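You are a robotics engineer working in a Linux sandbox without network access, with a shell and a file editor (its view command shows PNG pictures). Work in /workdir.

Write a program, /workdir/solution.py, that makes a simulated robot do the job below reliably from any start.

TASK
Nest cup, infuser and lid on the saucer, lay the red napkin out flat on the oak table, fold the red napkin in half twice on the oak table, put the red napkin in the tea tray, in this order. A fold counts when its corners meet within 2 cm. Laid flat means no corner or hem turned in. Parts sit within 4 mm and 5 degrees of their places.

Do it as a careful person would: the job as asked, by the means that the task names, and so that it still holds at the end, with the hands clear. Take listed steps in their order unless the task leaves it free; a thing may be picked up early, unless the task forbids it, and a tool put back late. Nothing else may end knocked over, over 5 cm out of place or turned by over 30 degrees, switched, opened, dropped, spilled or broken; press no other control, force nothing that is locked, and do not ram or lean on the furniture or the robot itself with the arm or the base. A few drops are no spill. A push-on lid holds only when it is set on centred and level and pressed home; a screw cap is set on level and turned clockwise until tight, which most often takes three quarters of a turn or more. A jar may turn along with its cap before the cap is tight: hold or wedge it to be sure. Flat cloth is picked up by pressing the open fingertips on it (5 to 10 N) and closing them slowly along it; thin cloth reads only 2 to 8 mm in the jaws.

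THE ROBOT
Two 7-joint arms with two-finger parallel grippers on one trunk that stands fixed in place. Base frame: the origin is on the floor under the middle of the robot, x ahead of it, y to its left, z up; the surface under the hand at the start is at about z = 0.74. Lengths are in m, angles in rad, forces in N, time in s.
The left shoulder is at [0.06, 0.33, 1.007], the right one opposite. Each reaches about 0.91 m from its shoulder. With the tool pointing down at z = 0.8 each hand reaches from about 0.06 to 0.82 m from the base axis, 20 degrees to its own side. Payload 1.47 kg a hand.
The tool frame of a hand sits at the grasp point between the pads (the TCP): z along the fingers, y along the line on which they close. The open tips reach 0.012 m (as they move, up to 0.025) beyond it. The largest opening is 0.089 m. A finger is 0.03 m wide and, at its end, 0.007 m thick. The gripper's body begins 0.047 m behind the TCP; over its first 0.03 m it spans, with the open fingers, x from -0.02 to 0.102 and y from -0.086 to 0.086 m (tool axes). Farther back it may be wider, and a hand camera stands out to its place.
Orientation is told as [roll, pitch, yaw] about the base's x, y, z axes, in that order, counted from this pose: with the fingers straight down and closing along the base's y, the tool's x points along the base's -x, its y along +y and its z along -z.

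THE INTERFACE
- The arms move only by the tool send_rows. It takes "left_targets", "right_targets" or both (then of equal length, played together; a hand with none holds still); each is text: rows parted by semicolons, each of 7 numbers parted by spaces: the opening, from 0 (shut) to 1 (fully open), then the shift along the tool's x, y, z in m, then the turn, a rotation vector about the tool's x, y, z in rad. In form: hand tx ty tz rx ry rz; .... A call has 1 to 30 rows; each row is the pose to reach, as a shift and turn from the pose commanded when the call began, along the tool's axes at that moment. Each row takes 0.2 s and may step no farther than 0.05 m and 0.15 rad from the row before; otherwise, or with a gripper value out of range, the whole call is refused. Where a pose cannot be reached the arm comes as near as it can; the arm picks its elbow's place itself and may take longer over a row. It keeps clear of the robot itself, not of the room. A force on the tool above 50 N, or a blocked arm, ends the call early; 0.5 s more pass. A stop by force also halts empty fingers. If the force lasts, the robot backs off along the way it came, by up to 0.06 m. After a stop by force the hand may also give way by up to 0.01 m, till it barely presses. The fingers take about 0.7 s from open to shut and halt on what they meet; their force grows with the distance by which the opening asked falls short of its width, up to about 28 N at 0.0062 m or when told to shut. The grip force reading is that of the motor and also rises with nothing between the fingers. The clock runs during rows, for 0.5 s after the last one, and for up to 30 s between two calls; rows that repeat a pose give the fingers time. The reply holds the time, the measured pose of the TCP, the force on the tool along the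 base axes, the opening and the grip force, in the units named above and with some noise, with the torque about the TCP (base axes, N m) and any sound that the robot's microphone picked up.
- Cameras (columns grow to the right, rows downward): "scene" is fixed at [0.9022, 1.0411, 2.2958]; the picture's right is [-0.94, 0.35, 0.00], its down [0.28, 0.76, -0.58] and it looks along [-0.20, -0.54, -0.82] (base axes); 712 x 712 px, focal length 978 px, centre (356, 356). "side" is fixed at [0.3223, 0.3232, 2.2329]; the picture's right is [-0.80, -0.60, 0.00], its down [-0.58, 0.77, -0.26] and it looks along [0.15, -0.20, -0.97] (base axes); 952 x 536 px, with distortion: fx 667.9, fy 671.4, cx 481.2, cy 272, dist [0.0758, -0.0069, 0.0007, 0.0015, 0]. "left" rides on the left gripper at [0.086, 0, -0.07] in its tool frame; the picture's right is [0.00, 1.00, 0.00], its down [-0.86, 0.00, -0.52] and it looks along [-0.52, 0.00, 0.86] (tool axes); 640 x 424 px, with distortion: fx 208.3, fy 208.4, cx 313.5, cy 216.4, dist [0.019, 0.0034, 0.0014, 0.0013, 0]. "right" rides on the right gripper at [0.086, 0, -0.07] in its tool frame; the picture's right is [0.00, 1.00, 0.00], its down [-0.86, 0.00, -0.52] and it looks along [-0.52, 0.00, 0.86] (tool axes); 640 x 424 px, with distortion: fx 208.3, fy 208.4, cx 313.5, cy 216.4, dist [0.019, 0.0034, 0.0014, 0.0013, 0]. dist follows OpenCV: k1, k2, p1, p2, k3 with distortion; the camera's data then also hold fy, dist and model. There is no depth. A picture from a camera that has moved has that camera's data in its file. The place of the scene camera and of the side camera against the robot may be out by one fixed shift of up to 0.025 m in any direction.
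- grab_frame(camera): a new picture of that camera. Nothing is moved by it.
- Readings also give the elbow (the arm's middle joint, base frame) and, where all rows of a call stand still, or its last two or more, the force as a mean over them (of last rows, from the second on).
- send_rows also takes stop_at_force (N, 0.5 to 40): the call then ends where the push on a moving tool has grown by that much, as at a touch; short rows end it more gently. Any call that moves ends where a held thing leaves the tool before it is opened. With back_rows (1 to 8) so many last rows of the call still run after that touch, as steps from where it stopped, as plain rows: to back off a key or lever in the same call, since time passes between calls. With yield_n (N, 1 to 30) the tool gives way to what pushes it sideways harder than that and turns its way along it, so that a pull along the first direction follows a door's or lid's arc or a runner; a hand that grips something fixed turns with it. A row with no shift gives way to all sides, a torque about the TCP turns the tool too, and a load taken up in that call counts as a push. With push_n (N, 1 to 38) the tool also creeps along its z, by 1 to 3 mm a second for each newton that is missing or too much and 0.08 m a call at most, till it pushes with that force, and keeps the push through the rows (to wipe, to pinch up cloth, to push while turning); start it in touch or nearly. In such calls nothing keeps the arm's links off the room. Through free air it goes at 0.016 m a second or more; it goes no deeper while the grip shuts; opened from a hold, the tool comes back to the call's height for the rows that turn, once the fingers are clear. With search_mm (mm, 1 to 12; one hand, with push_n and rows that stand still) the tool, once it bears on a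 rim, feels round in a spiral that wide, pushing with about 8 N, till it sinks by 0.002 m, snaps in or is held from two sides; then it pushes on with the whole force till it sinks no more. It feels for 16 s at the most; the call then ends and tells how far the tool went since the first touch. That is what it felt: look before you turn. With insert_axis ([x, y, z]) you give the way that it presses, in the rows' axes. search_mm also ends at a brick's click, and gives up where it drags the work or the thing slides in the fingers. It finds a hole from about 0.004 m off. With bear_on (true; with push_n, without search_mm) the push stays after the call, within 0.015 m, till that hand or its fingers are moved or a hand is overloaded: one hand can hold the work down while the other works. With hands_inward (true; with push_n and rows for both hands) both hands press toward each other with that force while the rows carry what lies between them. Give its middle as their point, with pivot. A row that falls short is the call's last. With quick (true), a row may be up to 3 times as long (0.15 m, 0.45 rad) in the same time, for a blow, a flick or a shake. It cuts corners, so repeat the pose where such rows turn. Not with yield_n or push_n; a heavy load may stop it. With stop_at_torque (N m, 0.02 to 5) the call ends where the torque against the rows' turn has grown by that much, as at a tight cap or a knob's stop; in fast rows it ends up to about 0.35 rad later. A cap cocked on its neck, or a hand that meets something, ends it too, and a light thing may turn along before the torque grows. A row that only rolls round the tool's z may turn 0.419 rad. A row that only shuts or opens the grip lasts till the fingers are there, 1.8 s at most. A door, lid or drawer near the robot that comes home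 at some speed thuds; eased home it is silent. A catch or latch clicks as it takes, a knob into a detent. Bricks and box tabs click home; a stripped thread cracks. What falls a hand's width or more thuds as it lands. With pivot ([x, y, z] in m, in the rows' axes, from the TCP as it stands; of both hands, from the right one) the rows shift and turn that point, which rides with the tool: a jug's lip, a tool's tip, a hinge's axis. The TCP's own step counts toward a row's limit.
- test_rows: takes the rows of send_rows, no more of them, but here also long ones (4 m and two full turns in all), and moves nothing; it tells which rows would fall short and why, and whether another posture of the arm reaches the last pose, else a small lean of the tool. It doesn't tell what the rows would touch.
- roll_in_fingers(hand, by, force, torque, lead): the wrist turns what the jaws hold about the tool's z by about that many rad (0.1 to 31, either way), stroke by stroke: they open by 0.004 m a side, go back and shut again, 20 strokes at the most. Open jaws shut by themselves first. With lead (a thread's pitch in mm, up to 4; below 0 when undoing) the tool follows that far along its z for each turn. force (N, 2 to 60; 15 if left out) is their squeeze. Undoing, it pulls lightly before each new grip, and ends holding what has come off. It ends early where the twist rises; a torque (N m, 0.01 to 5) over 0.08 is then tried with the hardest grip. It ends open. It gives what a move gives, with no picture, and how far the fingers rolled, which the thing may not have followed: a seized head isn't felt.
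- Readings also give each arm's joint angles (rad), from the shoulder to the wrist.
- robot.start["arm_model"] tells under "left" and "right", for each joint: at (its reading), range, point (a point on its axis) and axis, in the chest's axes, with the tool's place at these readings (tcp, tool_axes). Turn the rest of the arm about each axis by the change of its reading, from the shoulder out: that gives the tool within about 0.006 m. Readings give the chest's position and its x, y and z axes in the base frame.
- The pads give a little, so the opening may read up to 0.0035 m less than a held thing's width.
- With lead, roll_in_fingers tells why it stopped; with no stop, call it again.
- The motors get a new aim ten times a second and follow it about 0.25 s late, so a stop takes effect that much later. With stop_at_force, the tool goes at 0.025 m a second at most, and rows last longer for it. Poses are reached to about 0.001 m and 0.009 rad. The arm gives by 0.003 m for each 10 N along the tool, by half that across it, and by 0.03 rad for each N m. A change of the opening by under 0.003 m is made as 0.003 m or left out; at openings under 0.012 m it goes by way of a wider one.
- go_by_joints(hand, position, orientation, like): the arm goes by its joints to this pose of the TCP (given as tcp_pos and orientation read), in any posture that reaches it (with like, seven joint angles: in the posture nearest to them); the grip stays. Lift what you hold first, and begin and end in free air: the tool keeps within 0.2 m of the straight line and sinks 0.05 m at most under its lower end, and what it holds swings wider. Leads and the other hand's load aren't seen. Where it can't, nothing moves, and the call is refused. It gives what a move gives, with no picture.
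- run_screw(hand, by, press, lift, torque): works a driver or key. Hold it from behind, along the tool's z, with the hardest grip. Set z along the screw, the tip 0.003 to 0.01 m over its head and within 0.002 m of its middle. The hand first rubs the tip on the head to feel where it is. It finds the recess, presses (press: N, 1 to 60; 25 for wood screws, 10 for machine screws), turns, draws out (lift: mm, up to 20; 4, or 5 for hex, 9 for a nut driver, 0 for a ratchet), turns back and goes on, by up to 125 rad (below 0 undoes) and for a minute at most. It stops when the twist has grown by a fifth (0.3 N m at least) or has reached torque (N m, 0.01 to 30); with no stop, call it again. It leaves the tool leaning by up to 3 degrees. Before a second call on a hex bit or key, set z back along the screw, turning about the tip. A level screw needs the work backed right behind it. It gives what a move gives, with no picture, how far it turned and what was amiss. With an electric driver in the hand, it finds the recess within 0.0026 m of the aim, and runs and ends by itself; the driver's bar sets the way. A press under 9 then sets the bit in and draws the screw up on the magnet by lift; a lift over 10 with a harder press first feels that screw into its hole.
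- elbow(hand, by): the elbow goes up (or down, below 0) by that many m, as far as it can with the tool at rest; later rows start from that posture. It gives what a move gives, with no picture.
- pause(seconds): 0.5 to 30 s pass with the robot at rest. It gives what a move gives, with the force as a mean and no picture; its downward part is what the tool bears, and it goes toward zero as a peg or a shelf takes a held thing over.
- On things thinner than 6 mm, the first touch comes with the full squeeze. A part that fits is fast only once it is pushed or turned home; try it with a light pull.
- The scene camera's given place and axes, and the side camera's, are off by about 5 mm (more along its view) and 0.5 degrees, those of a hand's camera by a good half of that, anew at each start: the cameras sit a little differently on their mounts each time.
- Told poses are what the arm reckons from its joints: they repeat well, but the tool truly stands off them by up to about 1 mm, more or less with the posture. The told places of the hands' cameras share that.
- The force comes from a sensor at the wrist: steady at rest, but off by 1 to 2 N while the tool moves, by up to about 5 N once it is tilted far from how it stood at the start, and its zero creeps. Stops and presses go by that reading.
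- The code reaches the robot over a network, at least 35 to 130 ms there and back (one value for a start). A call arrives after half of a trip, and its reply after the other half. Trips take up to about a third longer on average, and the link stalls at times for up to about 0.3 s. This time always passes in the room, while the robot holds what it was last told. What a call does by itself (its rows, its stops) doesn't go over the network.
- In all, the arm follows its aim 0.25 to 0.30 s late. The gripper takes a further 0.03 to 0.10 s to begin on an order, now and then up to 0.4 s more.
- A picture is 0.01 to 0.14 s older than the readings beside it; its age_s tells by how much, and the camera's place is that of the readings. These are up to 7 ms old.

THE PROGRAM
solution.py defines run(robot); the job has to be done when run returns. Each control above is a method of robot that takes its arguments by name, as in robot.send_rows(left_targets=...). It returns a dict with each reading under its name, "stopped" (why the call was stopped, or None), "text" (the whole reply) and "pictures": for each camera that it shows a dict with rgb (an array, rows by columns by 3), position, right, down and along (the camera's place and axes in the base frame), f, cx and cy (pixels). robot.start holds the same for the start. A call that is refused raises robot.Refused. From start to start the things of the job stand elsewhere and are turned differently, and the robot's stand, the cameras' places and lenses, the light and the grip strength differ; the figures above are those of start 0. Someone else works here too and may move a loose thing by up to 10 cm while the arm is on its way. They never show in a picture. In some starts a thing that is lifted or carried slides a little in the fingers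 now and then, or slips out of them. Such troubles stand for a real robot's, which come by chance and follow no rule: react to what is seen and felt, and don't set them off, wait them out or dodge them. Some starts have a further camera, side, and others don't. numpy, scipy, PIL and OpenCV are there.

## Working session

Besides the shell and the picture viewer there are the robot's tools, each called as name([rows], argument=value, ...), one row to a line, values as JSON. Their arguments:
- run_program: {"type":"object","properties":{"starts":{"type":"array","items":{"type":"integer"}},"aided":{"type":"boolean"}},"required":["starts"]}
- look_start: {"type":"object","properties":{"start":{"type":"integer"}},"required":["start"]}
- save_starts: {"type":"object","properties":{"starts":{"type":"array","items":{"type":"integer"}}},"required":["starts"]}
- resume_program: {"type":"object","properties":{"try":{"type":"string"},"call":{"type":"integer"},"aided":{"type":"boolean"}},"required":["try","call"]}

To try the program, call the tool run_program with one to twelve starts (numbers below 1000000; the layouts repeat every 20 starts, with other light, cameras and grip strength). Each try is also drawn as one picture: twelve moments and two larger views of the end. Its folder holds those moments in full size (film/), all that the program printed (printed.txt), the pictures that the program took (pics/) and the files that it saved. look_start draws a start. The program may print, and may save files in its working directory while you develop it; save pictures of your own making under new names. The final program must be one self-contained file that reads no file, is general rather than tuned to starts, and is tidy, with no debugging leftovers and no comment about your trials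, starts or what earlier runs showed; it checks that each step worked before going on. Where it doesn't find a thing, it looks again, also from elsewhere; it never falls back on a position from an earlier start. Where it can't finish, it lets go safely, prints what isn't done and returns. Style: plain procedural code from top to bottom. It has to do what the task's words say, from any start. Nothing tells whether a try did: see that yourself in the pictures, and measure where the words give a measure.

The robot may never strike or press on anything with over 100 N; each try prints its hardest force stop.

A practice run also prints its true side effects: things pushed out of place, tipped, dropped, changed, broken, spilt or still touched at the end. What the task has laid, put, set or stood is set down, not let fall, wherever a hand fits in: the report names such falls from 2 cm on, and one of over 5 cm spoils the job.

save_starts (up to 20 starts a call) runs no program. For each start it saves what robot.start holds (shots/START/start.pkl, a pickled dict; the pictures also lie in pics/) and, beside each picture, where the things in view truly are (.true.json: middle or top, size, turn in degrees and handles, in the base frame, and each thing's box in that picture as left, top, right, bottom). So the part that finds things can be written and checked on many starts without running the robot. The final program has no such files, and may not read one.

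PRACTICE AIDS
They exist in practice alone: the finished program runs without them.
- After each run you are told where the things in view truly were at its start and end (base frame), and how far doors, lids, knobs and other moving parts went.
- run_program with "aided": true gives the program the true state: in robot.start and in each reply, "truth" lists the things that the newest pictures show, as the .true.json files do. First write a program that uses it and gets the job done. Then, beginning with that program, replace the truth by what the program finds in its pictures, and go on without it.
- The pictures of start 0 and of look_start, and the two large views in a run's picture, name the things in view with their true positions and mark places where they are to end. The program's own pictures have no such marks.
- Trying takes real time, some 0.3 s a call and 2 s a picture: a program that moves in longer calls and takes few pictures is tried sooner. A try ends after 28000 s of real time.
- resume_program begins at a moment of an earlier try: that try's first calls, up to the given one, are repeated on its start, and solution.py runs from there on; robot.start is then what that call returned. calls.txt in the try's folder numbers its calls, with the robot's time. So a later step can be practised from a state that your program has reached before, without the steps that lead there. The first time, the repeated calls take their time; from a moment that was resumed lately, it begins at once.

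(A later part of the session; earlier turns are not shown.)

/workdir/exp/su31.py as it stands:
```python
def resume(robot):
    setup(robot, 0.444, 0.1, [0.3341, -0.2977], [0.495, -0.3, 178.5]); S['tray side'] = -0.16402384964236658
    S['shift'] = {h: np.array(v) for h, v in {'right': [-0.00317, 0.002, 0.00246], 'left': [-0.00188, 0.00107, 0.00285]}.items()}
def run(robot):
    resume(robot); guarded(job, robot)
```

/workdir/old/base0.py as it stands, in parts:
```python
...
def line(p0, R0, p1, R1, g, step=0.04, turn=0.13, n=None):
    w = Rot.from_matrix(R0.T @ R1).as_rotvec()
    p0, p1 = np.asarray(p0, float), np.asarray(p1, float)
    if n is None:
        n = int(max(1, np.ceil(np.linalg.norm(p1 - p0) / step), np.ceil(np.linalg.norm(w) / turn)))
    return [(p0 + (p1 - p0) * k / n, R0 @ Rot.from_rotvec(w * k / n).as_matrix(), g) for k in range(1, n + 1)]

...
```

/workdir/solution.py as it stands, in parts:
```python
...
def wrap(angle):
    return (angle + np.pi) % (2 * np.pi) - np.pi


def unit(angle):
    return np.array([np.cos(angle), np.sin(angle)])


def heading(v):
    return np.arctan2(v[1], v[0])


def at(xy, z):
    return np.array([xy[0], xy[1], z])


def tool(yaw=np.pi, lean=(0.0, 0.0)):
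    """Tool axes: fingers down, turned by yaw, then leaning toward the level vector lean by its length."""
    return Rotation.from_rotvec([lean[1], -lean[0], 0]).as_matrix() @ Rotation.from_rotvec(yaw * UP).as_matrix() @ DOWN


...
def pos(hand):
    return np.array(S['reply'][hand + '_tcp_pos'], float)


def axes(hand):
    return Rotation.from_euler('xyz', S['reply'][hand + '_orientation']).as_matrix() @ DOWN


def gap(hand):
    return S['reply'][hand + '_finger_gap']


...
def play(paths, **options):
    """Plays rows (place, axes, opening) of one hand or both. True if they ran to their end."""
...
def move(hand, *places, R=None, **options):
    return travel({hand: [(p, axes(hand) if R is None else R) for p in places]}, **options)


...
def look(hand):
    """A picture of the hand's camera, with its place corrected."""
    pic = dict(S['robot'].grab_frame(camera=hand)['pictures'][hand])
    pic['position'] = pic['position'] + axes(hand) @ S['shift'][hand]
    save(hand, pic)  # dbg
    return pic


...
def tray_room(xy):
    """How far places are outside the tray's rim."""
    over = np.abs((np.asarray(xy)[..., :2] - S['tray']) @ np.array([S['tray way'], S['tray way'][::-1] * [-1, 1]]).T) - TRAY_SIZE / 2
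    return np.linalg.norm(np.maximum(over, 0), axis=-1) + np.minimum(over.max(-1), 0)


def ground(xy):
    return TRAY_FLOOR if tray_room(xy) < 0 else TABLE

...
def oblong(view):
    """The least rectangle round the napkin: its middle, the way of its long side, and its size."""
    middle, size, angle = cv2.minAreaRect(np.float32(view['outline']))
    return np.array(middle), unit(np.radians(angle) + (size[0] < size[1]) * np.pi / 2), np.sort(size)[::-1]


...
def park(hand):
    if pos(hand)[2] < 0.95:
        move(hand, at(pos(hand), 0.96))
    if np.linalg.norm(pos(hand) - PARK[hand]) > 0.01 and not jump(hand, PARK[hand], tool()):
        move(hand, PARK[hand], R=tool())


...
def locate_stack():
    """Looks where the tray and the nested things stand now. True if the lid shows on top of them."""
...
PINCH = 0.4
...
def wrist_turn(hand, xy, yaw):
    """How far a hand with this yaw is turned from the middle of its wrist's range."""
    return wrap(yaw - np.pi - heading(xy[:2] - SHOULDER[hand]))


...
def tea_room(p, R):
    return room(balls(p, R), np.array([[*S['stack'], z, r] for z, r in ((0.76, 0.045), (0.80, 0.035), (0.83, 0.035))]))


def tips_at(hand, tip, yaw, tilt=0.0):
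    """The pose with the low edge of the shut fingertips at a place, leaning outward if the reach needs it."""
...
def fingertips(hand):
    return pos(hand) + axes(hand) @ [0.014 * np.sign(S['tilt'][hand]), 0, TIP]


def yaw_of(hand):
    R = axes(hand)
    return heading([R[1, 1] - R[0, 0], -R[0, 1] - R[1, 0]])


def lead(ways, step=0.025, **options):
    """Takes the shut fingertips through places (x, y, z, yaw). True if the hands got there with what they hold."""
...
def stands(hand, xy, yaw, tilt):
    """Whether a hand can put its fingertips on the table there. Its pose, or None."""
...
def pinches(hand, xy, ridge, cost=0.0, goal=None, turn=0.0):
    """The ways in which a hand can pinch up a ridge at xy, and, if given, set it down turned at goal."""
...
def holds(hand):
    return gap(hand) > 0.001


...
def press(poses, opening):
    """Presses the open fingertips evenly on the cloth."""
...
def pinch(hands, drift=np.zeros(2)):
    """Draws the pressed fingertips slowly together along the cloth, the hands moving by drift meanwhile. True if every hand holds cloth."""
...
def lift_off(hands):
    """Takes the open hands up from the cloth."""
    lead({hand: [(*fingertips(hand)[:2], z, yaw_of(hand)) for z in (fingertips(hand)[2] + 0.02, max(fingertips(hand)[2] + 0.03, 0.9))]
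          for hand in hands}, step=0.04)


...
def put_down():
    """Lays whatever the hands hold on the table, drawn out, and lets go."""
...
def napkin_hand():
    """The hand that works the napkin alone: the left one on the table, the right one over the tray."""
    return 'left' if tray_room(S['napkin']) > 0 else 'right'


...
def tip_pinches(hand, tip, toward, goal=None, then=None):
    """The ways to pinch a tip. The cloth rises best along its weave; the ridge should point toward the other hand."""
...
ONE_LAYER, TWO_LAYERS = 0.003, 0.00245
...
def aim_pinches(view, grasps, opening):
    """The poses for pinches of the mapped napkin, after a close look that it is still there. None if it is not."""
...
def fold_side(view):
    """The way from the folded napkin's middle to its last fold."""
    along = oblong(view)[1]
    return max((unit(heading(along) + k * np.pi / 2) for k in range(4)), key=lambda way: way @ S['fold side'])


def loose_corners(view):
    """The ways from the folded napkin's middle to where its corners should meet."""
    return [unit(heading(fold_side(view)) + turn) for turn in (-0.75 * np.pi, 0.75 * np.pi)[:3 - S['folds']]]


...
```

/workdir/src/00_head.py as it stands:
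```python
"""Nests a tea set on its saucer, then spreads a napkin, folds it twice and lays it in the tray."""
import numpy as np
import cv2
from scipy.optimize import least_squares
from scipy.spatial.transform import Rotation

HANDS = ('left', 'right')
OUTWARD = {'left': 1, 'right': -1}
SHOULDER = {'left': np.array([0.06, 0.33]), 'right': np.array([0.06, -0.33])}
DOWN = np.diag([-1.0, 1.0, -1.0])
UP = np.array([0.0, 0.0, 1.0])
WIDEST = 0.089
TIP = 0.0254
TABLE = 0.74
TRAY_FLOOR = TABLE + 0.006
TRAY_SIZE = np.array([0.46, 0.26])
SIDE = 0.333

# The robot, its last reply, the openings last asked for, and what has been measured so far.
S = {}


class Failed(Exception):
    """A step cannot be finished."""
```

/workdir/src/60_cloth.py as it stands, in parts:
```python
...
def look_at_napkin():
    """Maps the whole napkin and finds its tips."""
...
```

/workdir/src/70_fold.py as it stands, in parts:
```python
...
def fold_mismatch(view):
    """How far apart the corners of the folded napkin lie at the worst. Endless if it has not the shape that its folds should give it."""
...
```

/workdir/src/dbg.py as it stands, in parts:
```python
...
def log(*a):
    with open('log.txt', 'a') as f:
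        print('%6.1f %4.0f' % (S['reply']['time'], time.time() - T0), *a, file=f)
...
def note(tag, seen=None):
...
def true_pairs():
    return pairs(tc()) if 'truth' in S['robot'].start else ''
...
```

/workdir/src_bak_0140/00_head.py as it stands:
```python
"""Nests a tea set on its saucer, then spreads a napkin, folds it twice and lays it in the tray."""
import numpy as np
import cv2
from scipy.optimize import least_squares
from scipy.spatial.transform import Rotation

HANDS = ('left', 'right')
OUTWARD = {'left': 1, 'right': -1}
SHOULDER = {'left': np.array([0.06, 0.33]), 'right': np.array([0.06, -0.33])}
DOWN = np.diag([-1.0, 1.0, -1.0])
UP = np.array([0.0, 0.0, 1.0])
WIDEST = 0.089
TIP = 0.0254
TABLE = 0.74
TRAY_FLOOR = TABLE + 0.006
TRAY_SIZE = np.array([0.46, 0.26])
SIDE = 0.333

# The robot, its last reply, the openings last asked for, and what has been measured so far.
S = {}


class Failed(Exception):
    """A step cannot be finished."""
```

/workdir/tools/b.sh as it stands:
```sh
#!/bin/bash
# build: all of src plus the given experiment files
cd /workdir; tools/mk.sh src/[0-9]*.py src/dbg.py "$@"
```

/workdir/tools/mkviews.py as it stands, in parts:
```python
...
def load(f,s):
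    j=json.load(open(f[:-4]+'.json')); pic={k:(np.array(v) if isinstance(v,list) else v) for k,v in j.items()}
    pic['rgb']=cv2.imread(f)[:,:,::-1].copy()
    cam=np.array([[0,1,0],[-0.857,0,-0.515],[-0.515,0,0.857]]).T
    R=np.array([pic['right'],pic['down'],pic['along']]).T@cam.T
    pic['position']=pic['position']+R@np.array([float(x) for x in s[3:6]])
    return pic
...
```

```bash
cd /workdir; cp src/75_stow.py src_bak_0140/75_stow_lifted.py; cat > src/75_stow.py <<'E'

# ---------------------------------------------------------------- putting the napkin in the tray

SWEEP = 0.65
# How far outside the napkin's edge the outer finger comes down, and how high the fingertips go to tow the napkin over the rim.
LANDING, TOW_HEIGHT = 0.002, 0.065
# The way ahead and the height of a stroke that sets the hanging hems on the ground and lays the layers down after them.
LAY = [(-0.215, 0.28), (-0.215, 0.165), (-0.125, 0.12), (-0.085, 0.095), (-0.05, 0.065), (-0.025, 0.033), (-0.02, 0.008), (0, 0.005)]


def left_of(way):
    return way[..., ::-1] * [-1, 1]


def sweep_spot(view, outward):
    """Where the hand comes down to sweep up the edge of the folded napkin that faces this way."""
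    middle = oblong(view)[0]
    a, s = np.array([outward, left_of(outward)]) @ (view['outline'] - middle).T
    return middle + (a[abs(s) < 0.02].max() + LANDING - SWEEP * WIDEST / 2) * outward


def free_way():
    """The way along the tray that leads away from the tea things."""
    return S['tray way'] * np.sign((S['tray'] - S['stack']) @ S['tray way'])


def tow_route(knots, outward):
    """The places along a Bezier curve, how far the trailing napkin has turned at each, and what the route costs."""
    t = np.linspace(0, 1, 25)[:, None]
    places = sum(k * t ** i * (1 - t) ** (3 - i) * knot for i, (k, knot) in enumerate(zip((1, 3, 3, 1), knots)))
    tail, headings = places[0] - 0.08 * outward, []
    for place in places:
        headings.append(heading(place - tail))
        tail = place - 0.08 * unit(headings[-1])
    ways, turns = unit(np.array(headings)).T, np.unwrap(headings) - headings[0]
    to_stack = S['stack'] - (places - 0.055 * ways)
    over = np.abs([(to_stack * ways).sum(1), (to_stack * left_of(ways)).sum(1)]).T - [0.07, 0.09]
    clear = np.linalg.norm(np.maximum(over, 0), axis=1).min()
    corners = np.array([places[-1] + a * ways[-1] + s * left_of(ways[-1]) for a in (0, -0.165) for s in (-0.09, 0.09)])
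    steps = np.diff(places, axis=0)
    askew = np.abs(wrap(heading(steps.T) - headings[1:])).max()
    cost = (0.2 * np.abs(np.diff(turns)).sum() + askew ** 2 + 0.5 * np.linalg.norm(steps, axis=1).sum() + 40 * max(0.08 - clear, 0)
            + 40 * max(tray_room(corners).max() + 0.025, 0) + 40 * max(0.33 - places[:, 0].min(), 0))
    return {'places': places[2::2], 'turns': turns[2::2], 'cost': cost}


def can_tow(route, grasp):
    """Whether the right hand can follow a route with this pinch."""
    twists = np.unwrap([wrist_turn('right', xy, grasp['yaw'] + turn) for xy, turn in zip(route['places'], route['turns'])])
    poses = (tips_at('right', at(xy, TABLE + TOW_HEIGHT), grasp['yaw'] + turn, grasp['tilt']) for xy, turn in zip(route['places'], route['turns']))
    return (np.abs(twists).max() < 2.6 and stands('right', route['places'][-1], grasp['yaw'] + route['turns'][-1], grasp['tilt'])
            and all(tea_room(p, R) > 0.01 and R[2, 2] < -0.85 for p, R in poses))


def plan_tow(view):
    """The pinch of a folded edge and the route on which the napkin is towed into the tray. None if the tea things bar every route."""
    routes = []
    for outward, cost in ((fold_side(view), 0.0), (left_of(fold_side(view)), 0.0)):
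        spot = sweep_spot(view, outward)
        start, grasps = spot - SWEEP * WIDEST / 2 * outward, pinches('right', spot, left_of(outward))
        for k, offset, swing, first, last in itertools.product(range(4), (0.025, 0.075, 0.115), (-0.7, 0, 0.7), (0.1, 0.2, 0.35), (0.1, 0.2, 0.35)):
            way = unit(heading(free_way()) + k * np.pi / 2)
            goal = S['tray'] + offset * free_way() + 0.07 * way
            route = tow_route((start, start + first * unit(heading(outward) + swing), goal - last * way, goal), outward)
            routes += [(cost + route['cost'] + grasp['cost'], route, grasp, outward) for grasp in grasps if route['cost'] < 2.2]
    return next((plan[1:] for plan in sorted(routes, key=lambda plan: plan[0]) if can_tow(*plan[1:3])), None)


def sweep_up(view, hand, grasp, outward):
    """Pinches all four layers at an edge: the inner finger stays while the outer one sweeps the edge toward it."""
    park(HANDS[hand == 'left'])
    aims = aim_pinches(view, {hand: grasp}, SWEEP)
    if aims:
        press(aims, SWEEP)
    return bool(aims) and pinch([hand], -SWEEP * WIDEST / 2 * outward) and gap(hand) > TWO_LAYERS


def roll_out(hand, xy, way, yaw, length):
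    """Draws the napkin along under the open fingertips, so that the edge that the pinch has tucked under rolls out behind it."""
    yaw = min((yaw + np.pi / 2, yaw - np.pi / 2), key=lambda y: abs(wrist_turn(hand, xy, y))
              - 30 * min(0.03, *(tea_room(at(xy + d * way, 0.77), tool(y)) for d in (0, length))))
    p, R = tips_at(hand, at(xy, TRAY_FLOOR), yaw)
    move(hand, p + 0.05 * UP, R=R, opening=0.7)
    move(hand, p - 0.002 * UP, step=0.01)
    play({hand: [(pos(hand) + at(d * way, 0), R, 0.7) for d in [0] * 4 + list(np.linspace(0, length, 8))]}, push_n=7)
    move(hand, pos(hand) + 0.04 * UP, step=0.02)


def leave_in_tray(hand, way, back):
    """Lets go of the edge that has been led this way, and draws the napkin back by a little to smooth that edge."""
    note('down')  # dbg
    p, R, xy = pos(hand), axes(hand), fingertips(hand)[:2]
    for rows in (((0.005, 0, 0.3), (0.015, 0, 0.6)), ((0.015, 0.02, 0.7), (0.015, 0.045, 0.7))):
        play({hand: [(p + at(ahead * way, z), R, g) for ahead, z, g in rows]})
    S['held'] = {}
    note('open'); look(hand)  # dbg
    roll_out(hand, xy - 0.04 * way, -way, yaw_of(hand), back)
    note('end'); look(hand)  # dbg
    lift_off([hand])
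    park(hand)
    S['napkin'] = xy - 0.075 * way


def tow_to_tray(view, route, grasp, outward):
    """Lifts one folded edge and tows the napkin over the rim, so that the layers stay stretched out behind the hand."""
    S['frame'] = oblong(view)[0], -outward, -left_of(outward); note('tow'); log('   tow', round(route['cost'], 2), outward, route['places'][-1], route['turns'][-1], grasp['yaw'], grasp['tilt'])  # dbg
    if not sweep_up(view, 'right', grasp, outward):
        return put_down()
    note('pinch'); look('right')  # dbg
    turn, goal = route['turns'][-1], route['places'][-1]
    way, yaw = unit(heading(outward) + turn), grasp['yaw'] + turn
    steps = [(*xy, TABLE + np.interp(np.linalg.norm(xy - goal), [0.02, 0.09], [0.03, TOW_HEIGHT]), grasp['yaw'] + turned)
             for xy, turned in zip(route['places'], route['turns']) if np.linalg.norm(xy - goal) > 0.025]
    if DBG_TOW(steps):  # dbg
        steps = steps[-1:]  # dbg
    if not (lead({'right': steps + [(*(goal - 0.015 * way), TRAY_FLOOR + 0.012, yaw)]}, step=0.02) and holds('right')):
        return put_down()
    S['frame'] = goal, -way, -left_of(way)  # dbg
    lead({'right': [(*goal, TRAY_FLOOR + 0.005, yaw)]}, step=0.008)
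    leave_in_tray('right', way, 0.045)
    S['fold side'] = unit(heading(S['fold side']) + turn)


def carry_to_tray(view):
    """Lifts the folded napkin by its last fold, carries it over the tea things and lays it in the free part of the tray."""
    outward, ways = S['fold side'], []
    for hand in HANDS:
        for way, goal in ((free_way(), S['tray'] + 0.15 * free_way()), (-free_way(), S['tray'])):
            turn = wrap(heading(way) - heading(outward))
            ways += [dict(grasp, hand=hand, way=way, goal=goal, turn=turn) for grasp in
                     pinches(hand, sweep_spot(view, outward), left_of(outward), 0.05 * abs(turn) + 0.5 * (hand == 'left'), goal, turn)]
    grasp = min(ways, key=lambda way: way['cost'], default=None)
    if grasp is None or not sweep_up(view, grasp['hand'], grasp, outward):
        return put_down()
    hand, way, goal = grasp['hand'], grasp['way'], grasp['goal']
    log('   carry', hand, way, goal, round(grasp['cost'], 2), grasp['yaw'], grasp['tilt'], grasp['turn'])  # dbg
    places = lambda steps: {hand: [(*(goal + ahead * way), TRAY_FLOOR + z, grasp['yaw'] + grasp['turn']) for ahead, z in steps]}
    lifted = [(*(fingertips(hand)[:2] - 0.03 * outward), z, grasp['yaw']) for z in (TABLE + 0.1, TRAY_FLOOR + LAY[0][1])]
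    if not (lead({hand: lifted}) and lead(places(LAY[:2]), hold=2) and holds(hand)):
        return put_down()
    S['frame'] = goal, -way, -left_of(way)  # dbg
    lead(places(LAY[2:-2]), step=0.02)
    lead(places(LAY[-2:]), step=0.008)
    leave_in_tray(hand, way, 0.06)
    S['fold side'] = way


def stow(view):
    """Puts the folded napkin in the tray: towed if there is a route, else carried."""
    locate_stack()
    S['fold side'] = fold_side(view)
    plan = plan_tow(view)
    if plan:
        tow_to_tray(view, *plan)
    else:
        carry_to_tray(view)


def draw_top_layer(view):
    """Pinches the top layer at its corner, which lags behind the others, and draws it out over them."""
    hand, inward = napkin_hand(), -loose_corners(view)[0]
    ways = tip_pinches(hand, {'at': view['top corner'], 'in': inward, 'match': 1.0}, inward - fold_side(view))
    grasp = min(ways, key=lambda way: way['cost'], default=None)
    aims = grasp and aim_pinches(view, {hand: grasp}, PINCH)
    if aims:
        log('   draw', hand, view['lag'] * 1000, round(grasp['cost'], 2), grasp['tilt'], grasp['inset'])  # dbg
        press(aims, PINCH)
        if pinch([hand]) and gap(hand) < ONE_LAYER:
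            goal = fingertips(hand)[:2] + view['lag'] - 0.01 * grasp['flap'] * unit(heading(axes(hand)[:, 1]))
            lead({hand: [(*goal, ground(goal) + 0.025, yaw_of(hand))]}, step=0.008)
    put_down()

E
sed -i 's/^import numpy as np$/import itertools\n\nimport numpy as np/' src/00_head.py
cat >> src/dbg.py <<'E'
def DBG_TOW(steps):
    if not S.get('film'): return False
    for k in range(0, len(steps) - 1, 2):
        lead({'right': steps[k:k + 2]}, step=0.02); S['robot'].grab_frame(camera='left')
        log('   towing', k, fingertips('right'), gap('right'), true_pairs())
    return True
E
cat > exp/off.py <<'E'
import glob, re, time
S.update(reply={'time': 0}, tilt={})
seen = {}
for f in sorted(glob.glob('runs/20[0-6]_*/view*.pkl')):
    s = int(re.search(r'start(\d+)', f).group(1)) % 20
    d = pickle.load(open(f, 'rb'))
    if s not in seen or (d[1] == 2 and d[0]['middle'][1] > 0.03 and d[0]['area'] < 0.033): seen[s] = d
ims = []
for s in sorted(seen):
    v, folds, fs, S['stack'], S['tray'], S['tray way'] = seen[s]
    if folds != 2:
        v, _, fs = seen[8 if s == 7 else 11][:3]
    S['fold side'] = fs; S['folds'] = 2
    t = time.time(); plan = plan_tow(v)
    im = np.full((300, 400, 3), 255, np.uint8); P = lambda p: (int(150 - p[1] * 350), int(330 - p[0] * 350))
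    for p in v['outline'][::3]: cv2.circle(im, P(p), 1, (0, 0, 255), -1)
    w = S['tray way']; cv2.polylines(im, [np.array([P(S['tray'] + a * .23 * w + b * .13 * left_of(w)) for a, b in ((1, 1), (1, -1), (-1, -1), (-1, 1))])], True, (0, 0, 0))
    cv2.circle(im, P(S['stack']), 19, (200, 0, 0), 2); cv2.putText(im, str(s), (3, 20), 0, .7, (0, 0, 0), 2)
    if plan:
        r, g, o = plan; print(s, '%.2f' % r['cost'], 'crease' if o @ fs < 0.5 else 'fold', 'turn %.2f' % r['turns'][-1], 'yaw %.2f' % g['yaw'], g['tilt'], '%.1fs' % (time.time() - t))
        for p, tt in zip(r['places'], r['turns']):
            u = unit(heading(o) + tt); cv2.line(im, P(p), P(p - 0.03 * u), (0, 150, 0))
        cv2.polylines(im, [np.array([P(p + a * u + b * .09 * left_of(u)) for a, b in ((0, 1), (0, -1), (-.125, -1), (-.125, 1))])], True, (0, 150, 0))
    else: print(s, None, '%.1fs' % (time.time() - t))
    ims.append(im)
cv2.imwrite('view/m.png', np.vstack([np.hstack(ims[k:k + 5]) for k in range(0, 20, 5)]))
E
tools/b.sh exp/off.py; cp solution.py /tmp/off.py; tools/b.sh exp/w5.py; python /tmp/off.py
```

```text
built
built
0 0.46 crease turn -0.53 yaw 3.41 0 0.1s
1 0.61 crease turn 0.01 yaw 3.41 0 0.1s
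2 0.57 crease turn -0.26 yaw 3.61 0 0.1s
3 0.42 crease turn -0.54 yaw 3.50 0 0.1s
4 0.44 crease turn -0.09 yaw 3.39 0 0.1s
5 0.39 crease turn -0.58 yaw 3.42 0 0.1s
6 0.24 crease turn -0.24 yaw 3.49 0 0.1s
7 1.09 crease turn -1.03 yaw 3.25 0 0.1s
8 0.24 crease turn -0.27 yaw 3.25 0 0.1s
9 1.04 crease turn -1.21 yaw 3.21 0 0.1s
10 0.35 crease turn -0.24 yaw 3.43 0 0.1s
11 0.33 crease turn -0.42 yaw 3.61 0 0.1s
12 1.21 crease turn -1.62 yaw 3.42 0 0.1s
13 0.42 crease turn -0.81 yaw 3.48 0 0.1s
14 0.30 crease turn -0.49 yaw 3.39 0 0.1s
15 0.26 crease turn 0.07 yaw 3.21 0 0.1s
16 None 0.1s
17 0.45 crease turn -0.33 yaw 3.31 0 0.1s
18 0.78 crease turn -1.13 yaw 3.44 0 0.2s
19 0.81 crease turn -0.94 yaw 3.28 0 0.1s
```

View /workdir/view/m.png

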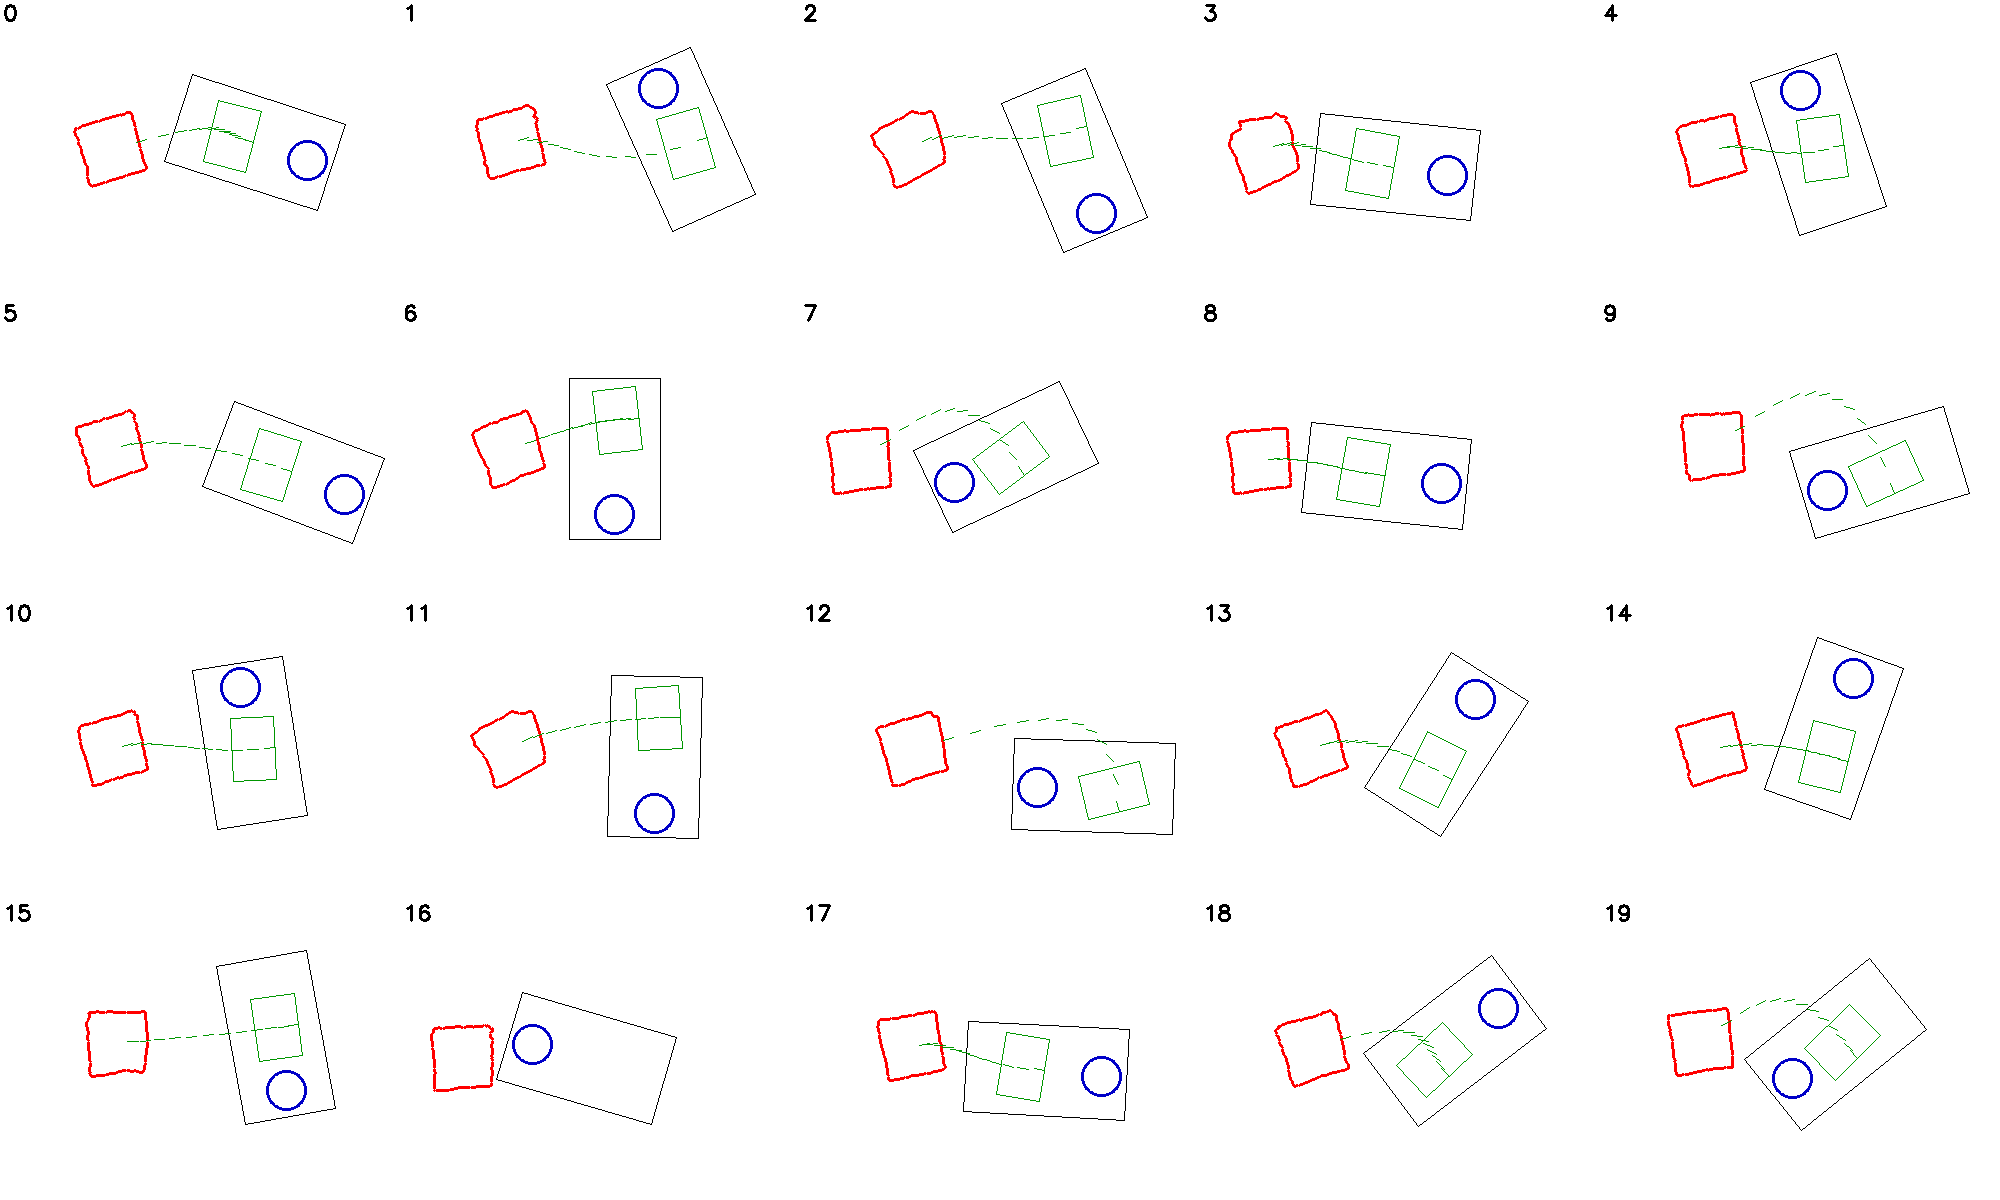

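```bash
cd /workdir; cat > exp/t1.py <<'E'
def job(robot):
    S['folds'] = 2; S['fold side'] = -unit(0.3); S['napkin'] = np.array([0.53, 0.11]); S['film'] = True
    view = look_at_napkin()
    log('before', true_pairs())
    move('left', at(pos('left'), 0.97))
    S['fold side'] = fold_side(view)
    tow_to_tray(view, *plan_tow(view))
    view = look_at_napkin()
    log('after', true_pairs(), 'mismatch', fold_mismatch(view), tray_room(view['outline']).max())
E
tools/b.sh exp/t1.py exp/su31.py; tail -30 runs/200_start31/calls.txt | head -0; sed -n 220,226p runs/200_start31/calls.txt | cut -c1-150
```

```text
built
220 340.2 s send_rows
221 340.3 s grab_frame
222 341.1 s send_rows
223 343.0 s go_by_joints
224 343.0 s grab_frame
225 345.7 s go_by_joints
226 347.6 s send_rows
```

resume_program(try="200_start31", call=223, aided=true)

```text
start 31: the program ran to its end; ended at 396 s after 54 calls; force stops 0; side effects: none; picture: runs/207_start31/film.png
truly, at the start (base frame, m): green cup middle [0.474, -0.355, 0.783], turned 179.0 degrees; steel infuser middle [0.476, -0.245, 0.777], turned 179.0 degrees; green lid middle [0.575, -0.303, 0.761], turned 179.0 degrees; red napkin middle [0.557, 0.316, 0.759], its own corners [[0.583, 0.366, 0.741], [0.653, 0.298, 0.741], [0.577, 0.169, 0.741], [0.444, 0.367, 0.743]], 31% lying open; oak table top [0.624, -0.185, 0.74], turned 90.0 degrees; tea tray top [0.495, -0.301, 0.746], turned -1.0 degrees; tea tray middle [0.495, -0.301, 0.751], turned -1.0 degrees; saucer middle [0.337, -0.297, 0.752], turned 179.0 degrees
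truly, at the end (base frame, m): green cup middle [0.337, -0.298, 0.787], turned 179.0 degrees; steel infuser middle [0.336, -0.298, 0.804], turned 179.0 degrees; green lid middle [0.336, -0.298, 0.844], turned 178.0 degrees; red napkin middle [0.606, -0.3, 0.75], its own corners [[0.672, -0.212, 0.749], [0.682, -0.215, 0.748], [0.678, -0.216, 0.747], [0.667, -0.215, 0.747]], 26% lying open; oak table top [0.624, -0.185, 0.74], turned 90.0 degrees; tea tray top [0.495, -0.302, 0.746], turned -2.0 degrees; tea tray middle [0.495, -0.302, 0.751], turned -2.0 degrees; saucer middle [0.337, -0.298, 0.752], turned 178.0 degrees
```

```bash
cd /workdir; d=$(ls -d runs/* | tail -1); echo $d; cut -c1-220 $d/log.txt; ls $d/pics
```

```text
runs/207_start31
 345.6  610    TRUE  napkin {'centre': [0.523, 0.115, 0.743], 'top_z': 0.759, 'own_corners': [[0.572, 0.217, 0.743], [0.58, 0.214, 0.742], [0.578, 0.211, 0.741], [0.568, 0.208, 0.741]], 'lies_open': 0.26}
 345.6  611 before [ 4.  9.  9. 10. 10. 13.]
 346.8  612 RES tow a [77 77 80 85] s [-83 -72 -86 -79] z [1 1 2 3] max 13 tip [14 52] 0.0222 0.0889
 346.8  612    tow 0.28 [ 0.2906 -0.9568] [ 0.6081 -0.373 ] -0.2040747407440111 3.436443967756184 0
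 353.4  619    shift [-2. -2.] likeness 0.98 overlap 0.98
 356.6  626    uneven [0.19]
 357.8  630    uneven [0.15]
 358.9  634    uneven [0.02]
 363.3  655    pinched [0.0043]
 363.3  656 RES pinch a [76 76 78 83] s [-84 -73 -86 -79] z [1 1 2 3] max 13 tip [362  -5] 0.0222 0.0043
 365.2  668    towing 0 [0.5462 0.0231 0.8057] 0.0043 [ 4.  7.  9.  9. 10. 14.]
 367.1  678    towing 2 [ 0.5626 -0.0545  0.8051] 0.0043 [ 4.  7.  9.  9. 10. 14.]
 369.3  689    towing 4 [ 0.5818 -0.1422  0.8046] 0.0043 [ 3.  7.  8.  8. 11. 14.]
 371.6  701    towing 6 [ 0.5951 -0.2319  0.8049] 0.0043 [ 3.  6.  7.  8. 10. 13.]
 374.0  716    towing 8 [ 0.6048 -0.3112  0.791 ] 0.0043 [ 3.  6.  7.  9. 11. 14.]
 376.8  734 RES down a [118 120 119 121] s [-83 -72 -87 -78] z [7 7 8 9] max 15 tip [847 112] 0.0222 0.0043
 379.3  743 RES open a [108 110 109 111] s [-84 -73 -87 -79] z [7 7 8 9] max 14 tip [847 112] 0.0222 0.0628
 388.5  768 RES end a [150 152 151 155] s [-84 -73 -88 -78] z [7 7 8 9] max 15 tip [847 112] 0.0222 0.062
 395.4  776    TRUE  napkin {'centre': [0.606, -0.3, 0.75], 'top_z': 0.766, 'own_corners': [[0.672, -0.212, 0.749], [0.682, -0.215, 0.748], [0.678, -0.216, 0.747], [0.667, -0.215, 0.747]], 'lies_open': 0.26}
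 395.4  777 RES folded? 2 [0.2007 0.1715] fill 0.835 true [ 4.  6.  7. 10. 11. 15.]
 395.4  777 after [ 4.  6.  7. 10. 11. 15.] mismatch inf -0.01439179928085274
262_left.json
262_left.png
263_scene.json
263_scene.png
264_scene.json
264_scene.png
266_scene.json
266_scene.png
270_right.json
270_right.png
277_scene.json
277_scene.png
278_right.json
278_right.png
280_left.json
280_left.png
281_scene.json
281_scene.png
283_left.json
283_left.png
284_scene.json
284_scene.png
286_left.json
286_left.png
287_scene.json
287_scene.png
289_left.json
289_left.png
290_scene.json
290_scene.png
292_left.json
292_left.png
293_scene.json
293_scene.png
296_scene.json
296_scene.png
299_scene.json
299_scene.png
300_right.json
300_right.png
305_scene.json
305_scene.png
306_right.json
306_right.png
311_right.json
311_right.png
312_scene.json
312_scene.png
313_scene.json
313_scene.png
314_scene.json
314_scene.png
```

```bash
cd /workdir/runs/207_start31; python - <<'E'
import cv2, json, numpy as np
ims=[]
for f,xy in (('266',(0.53,0.08)),('277',(0.53,0.08)),('281',(0.53,0.06)),('284',(0.55,0.0)),('287',(0.57,-0.1)),('290',(0.59,-0.18)),('293',(0.6,-0.26)),('296',(0.6,-0.3)),('299',(0.6,-0.3)),('305',(0.6,-0.3)),('312',(0.6,-0.3))):
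    j=json.load(open(f'pics/{f}_scene.json')); im=cv2.imread(f'pics/{f}_scene.png')
    d=np.array([*xy,0.76])-j['position']; z=d@j['along']; u=int(j['cx']+j['f']*(d@j['right'])/z); v=int(j['cy']+j['f']*(d@j['down'])/z)
    ims.append(cv2.resize(im[v-70:v+70,u-80:u+80],None,fx=2.5,fy=2.5,interpolation=cv2.INTER_CUBIC))
ims.append(cv2.resize(cv2.imread('v02.jpg'),(400,350)))
for f in ('278','300','306','311'): ims.append(cv2.resize(cv2.imread(f'pics/{f}_right.png')[40:390,120:520],(400,350)))
cv2.imwrite('/workdir/view/m.png',np.vstack([np.hstack(ims[k:k+4]) for k in range(0,16,4)]))
E
```

```text
(no output)
```

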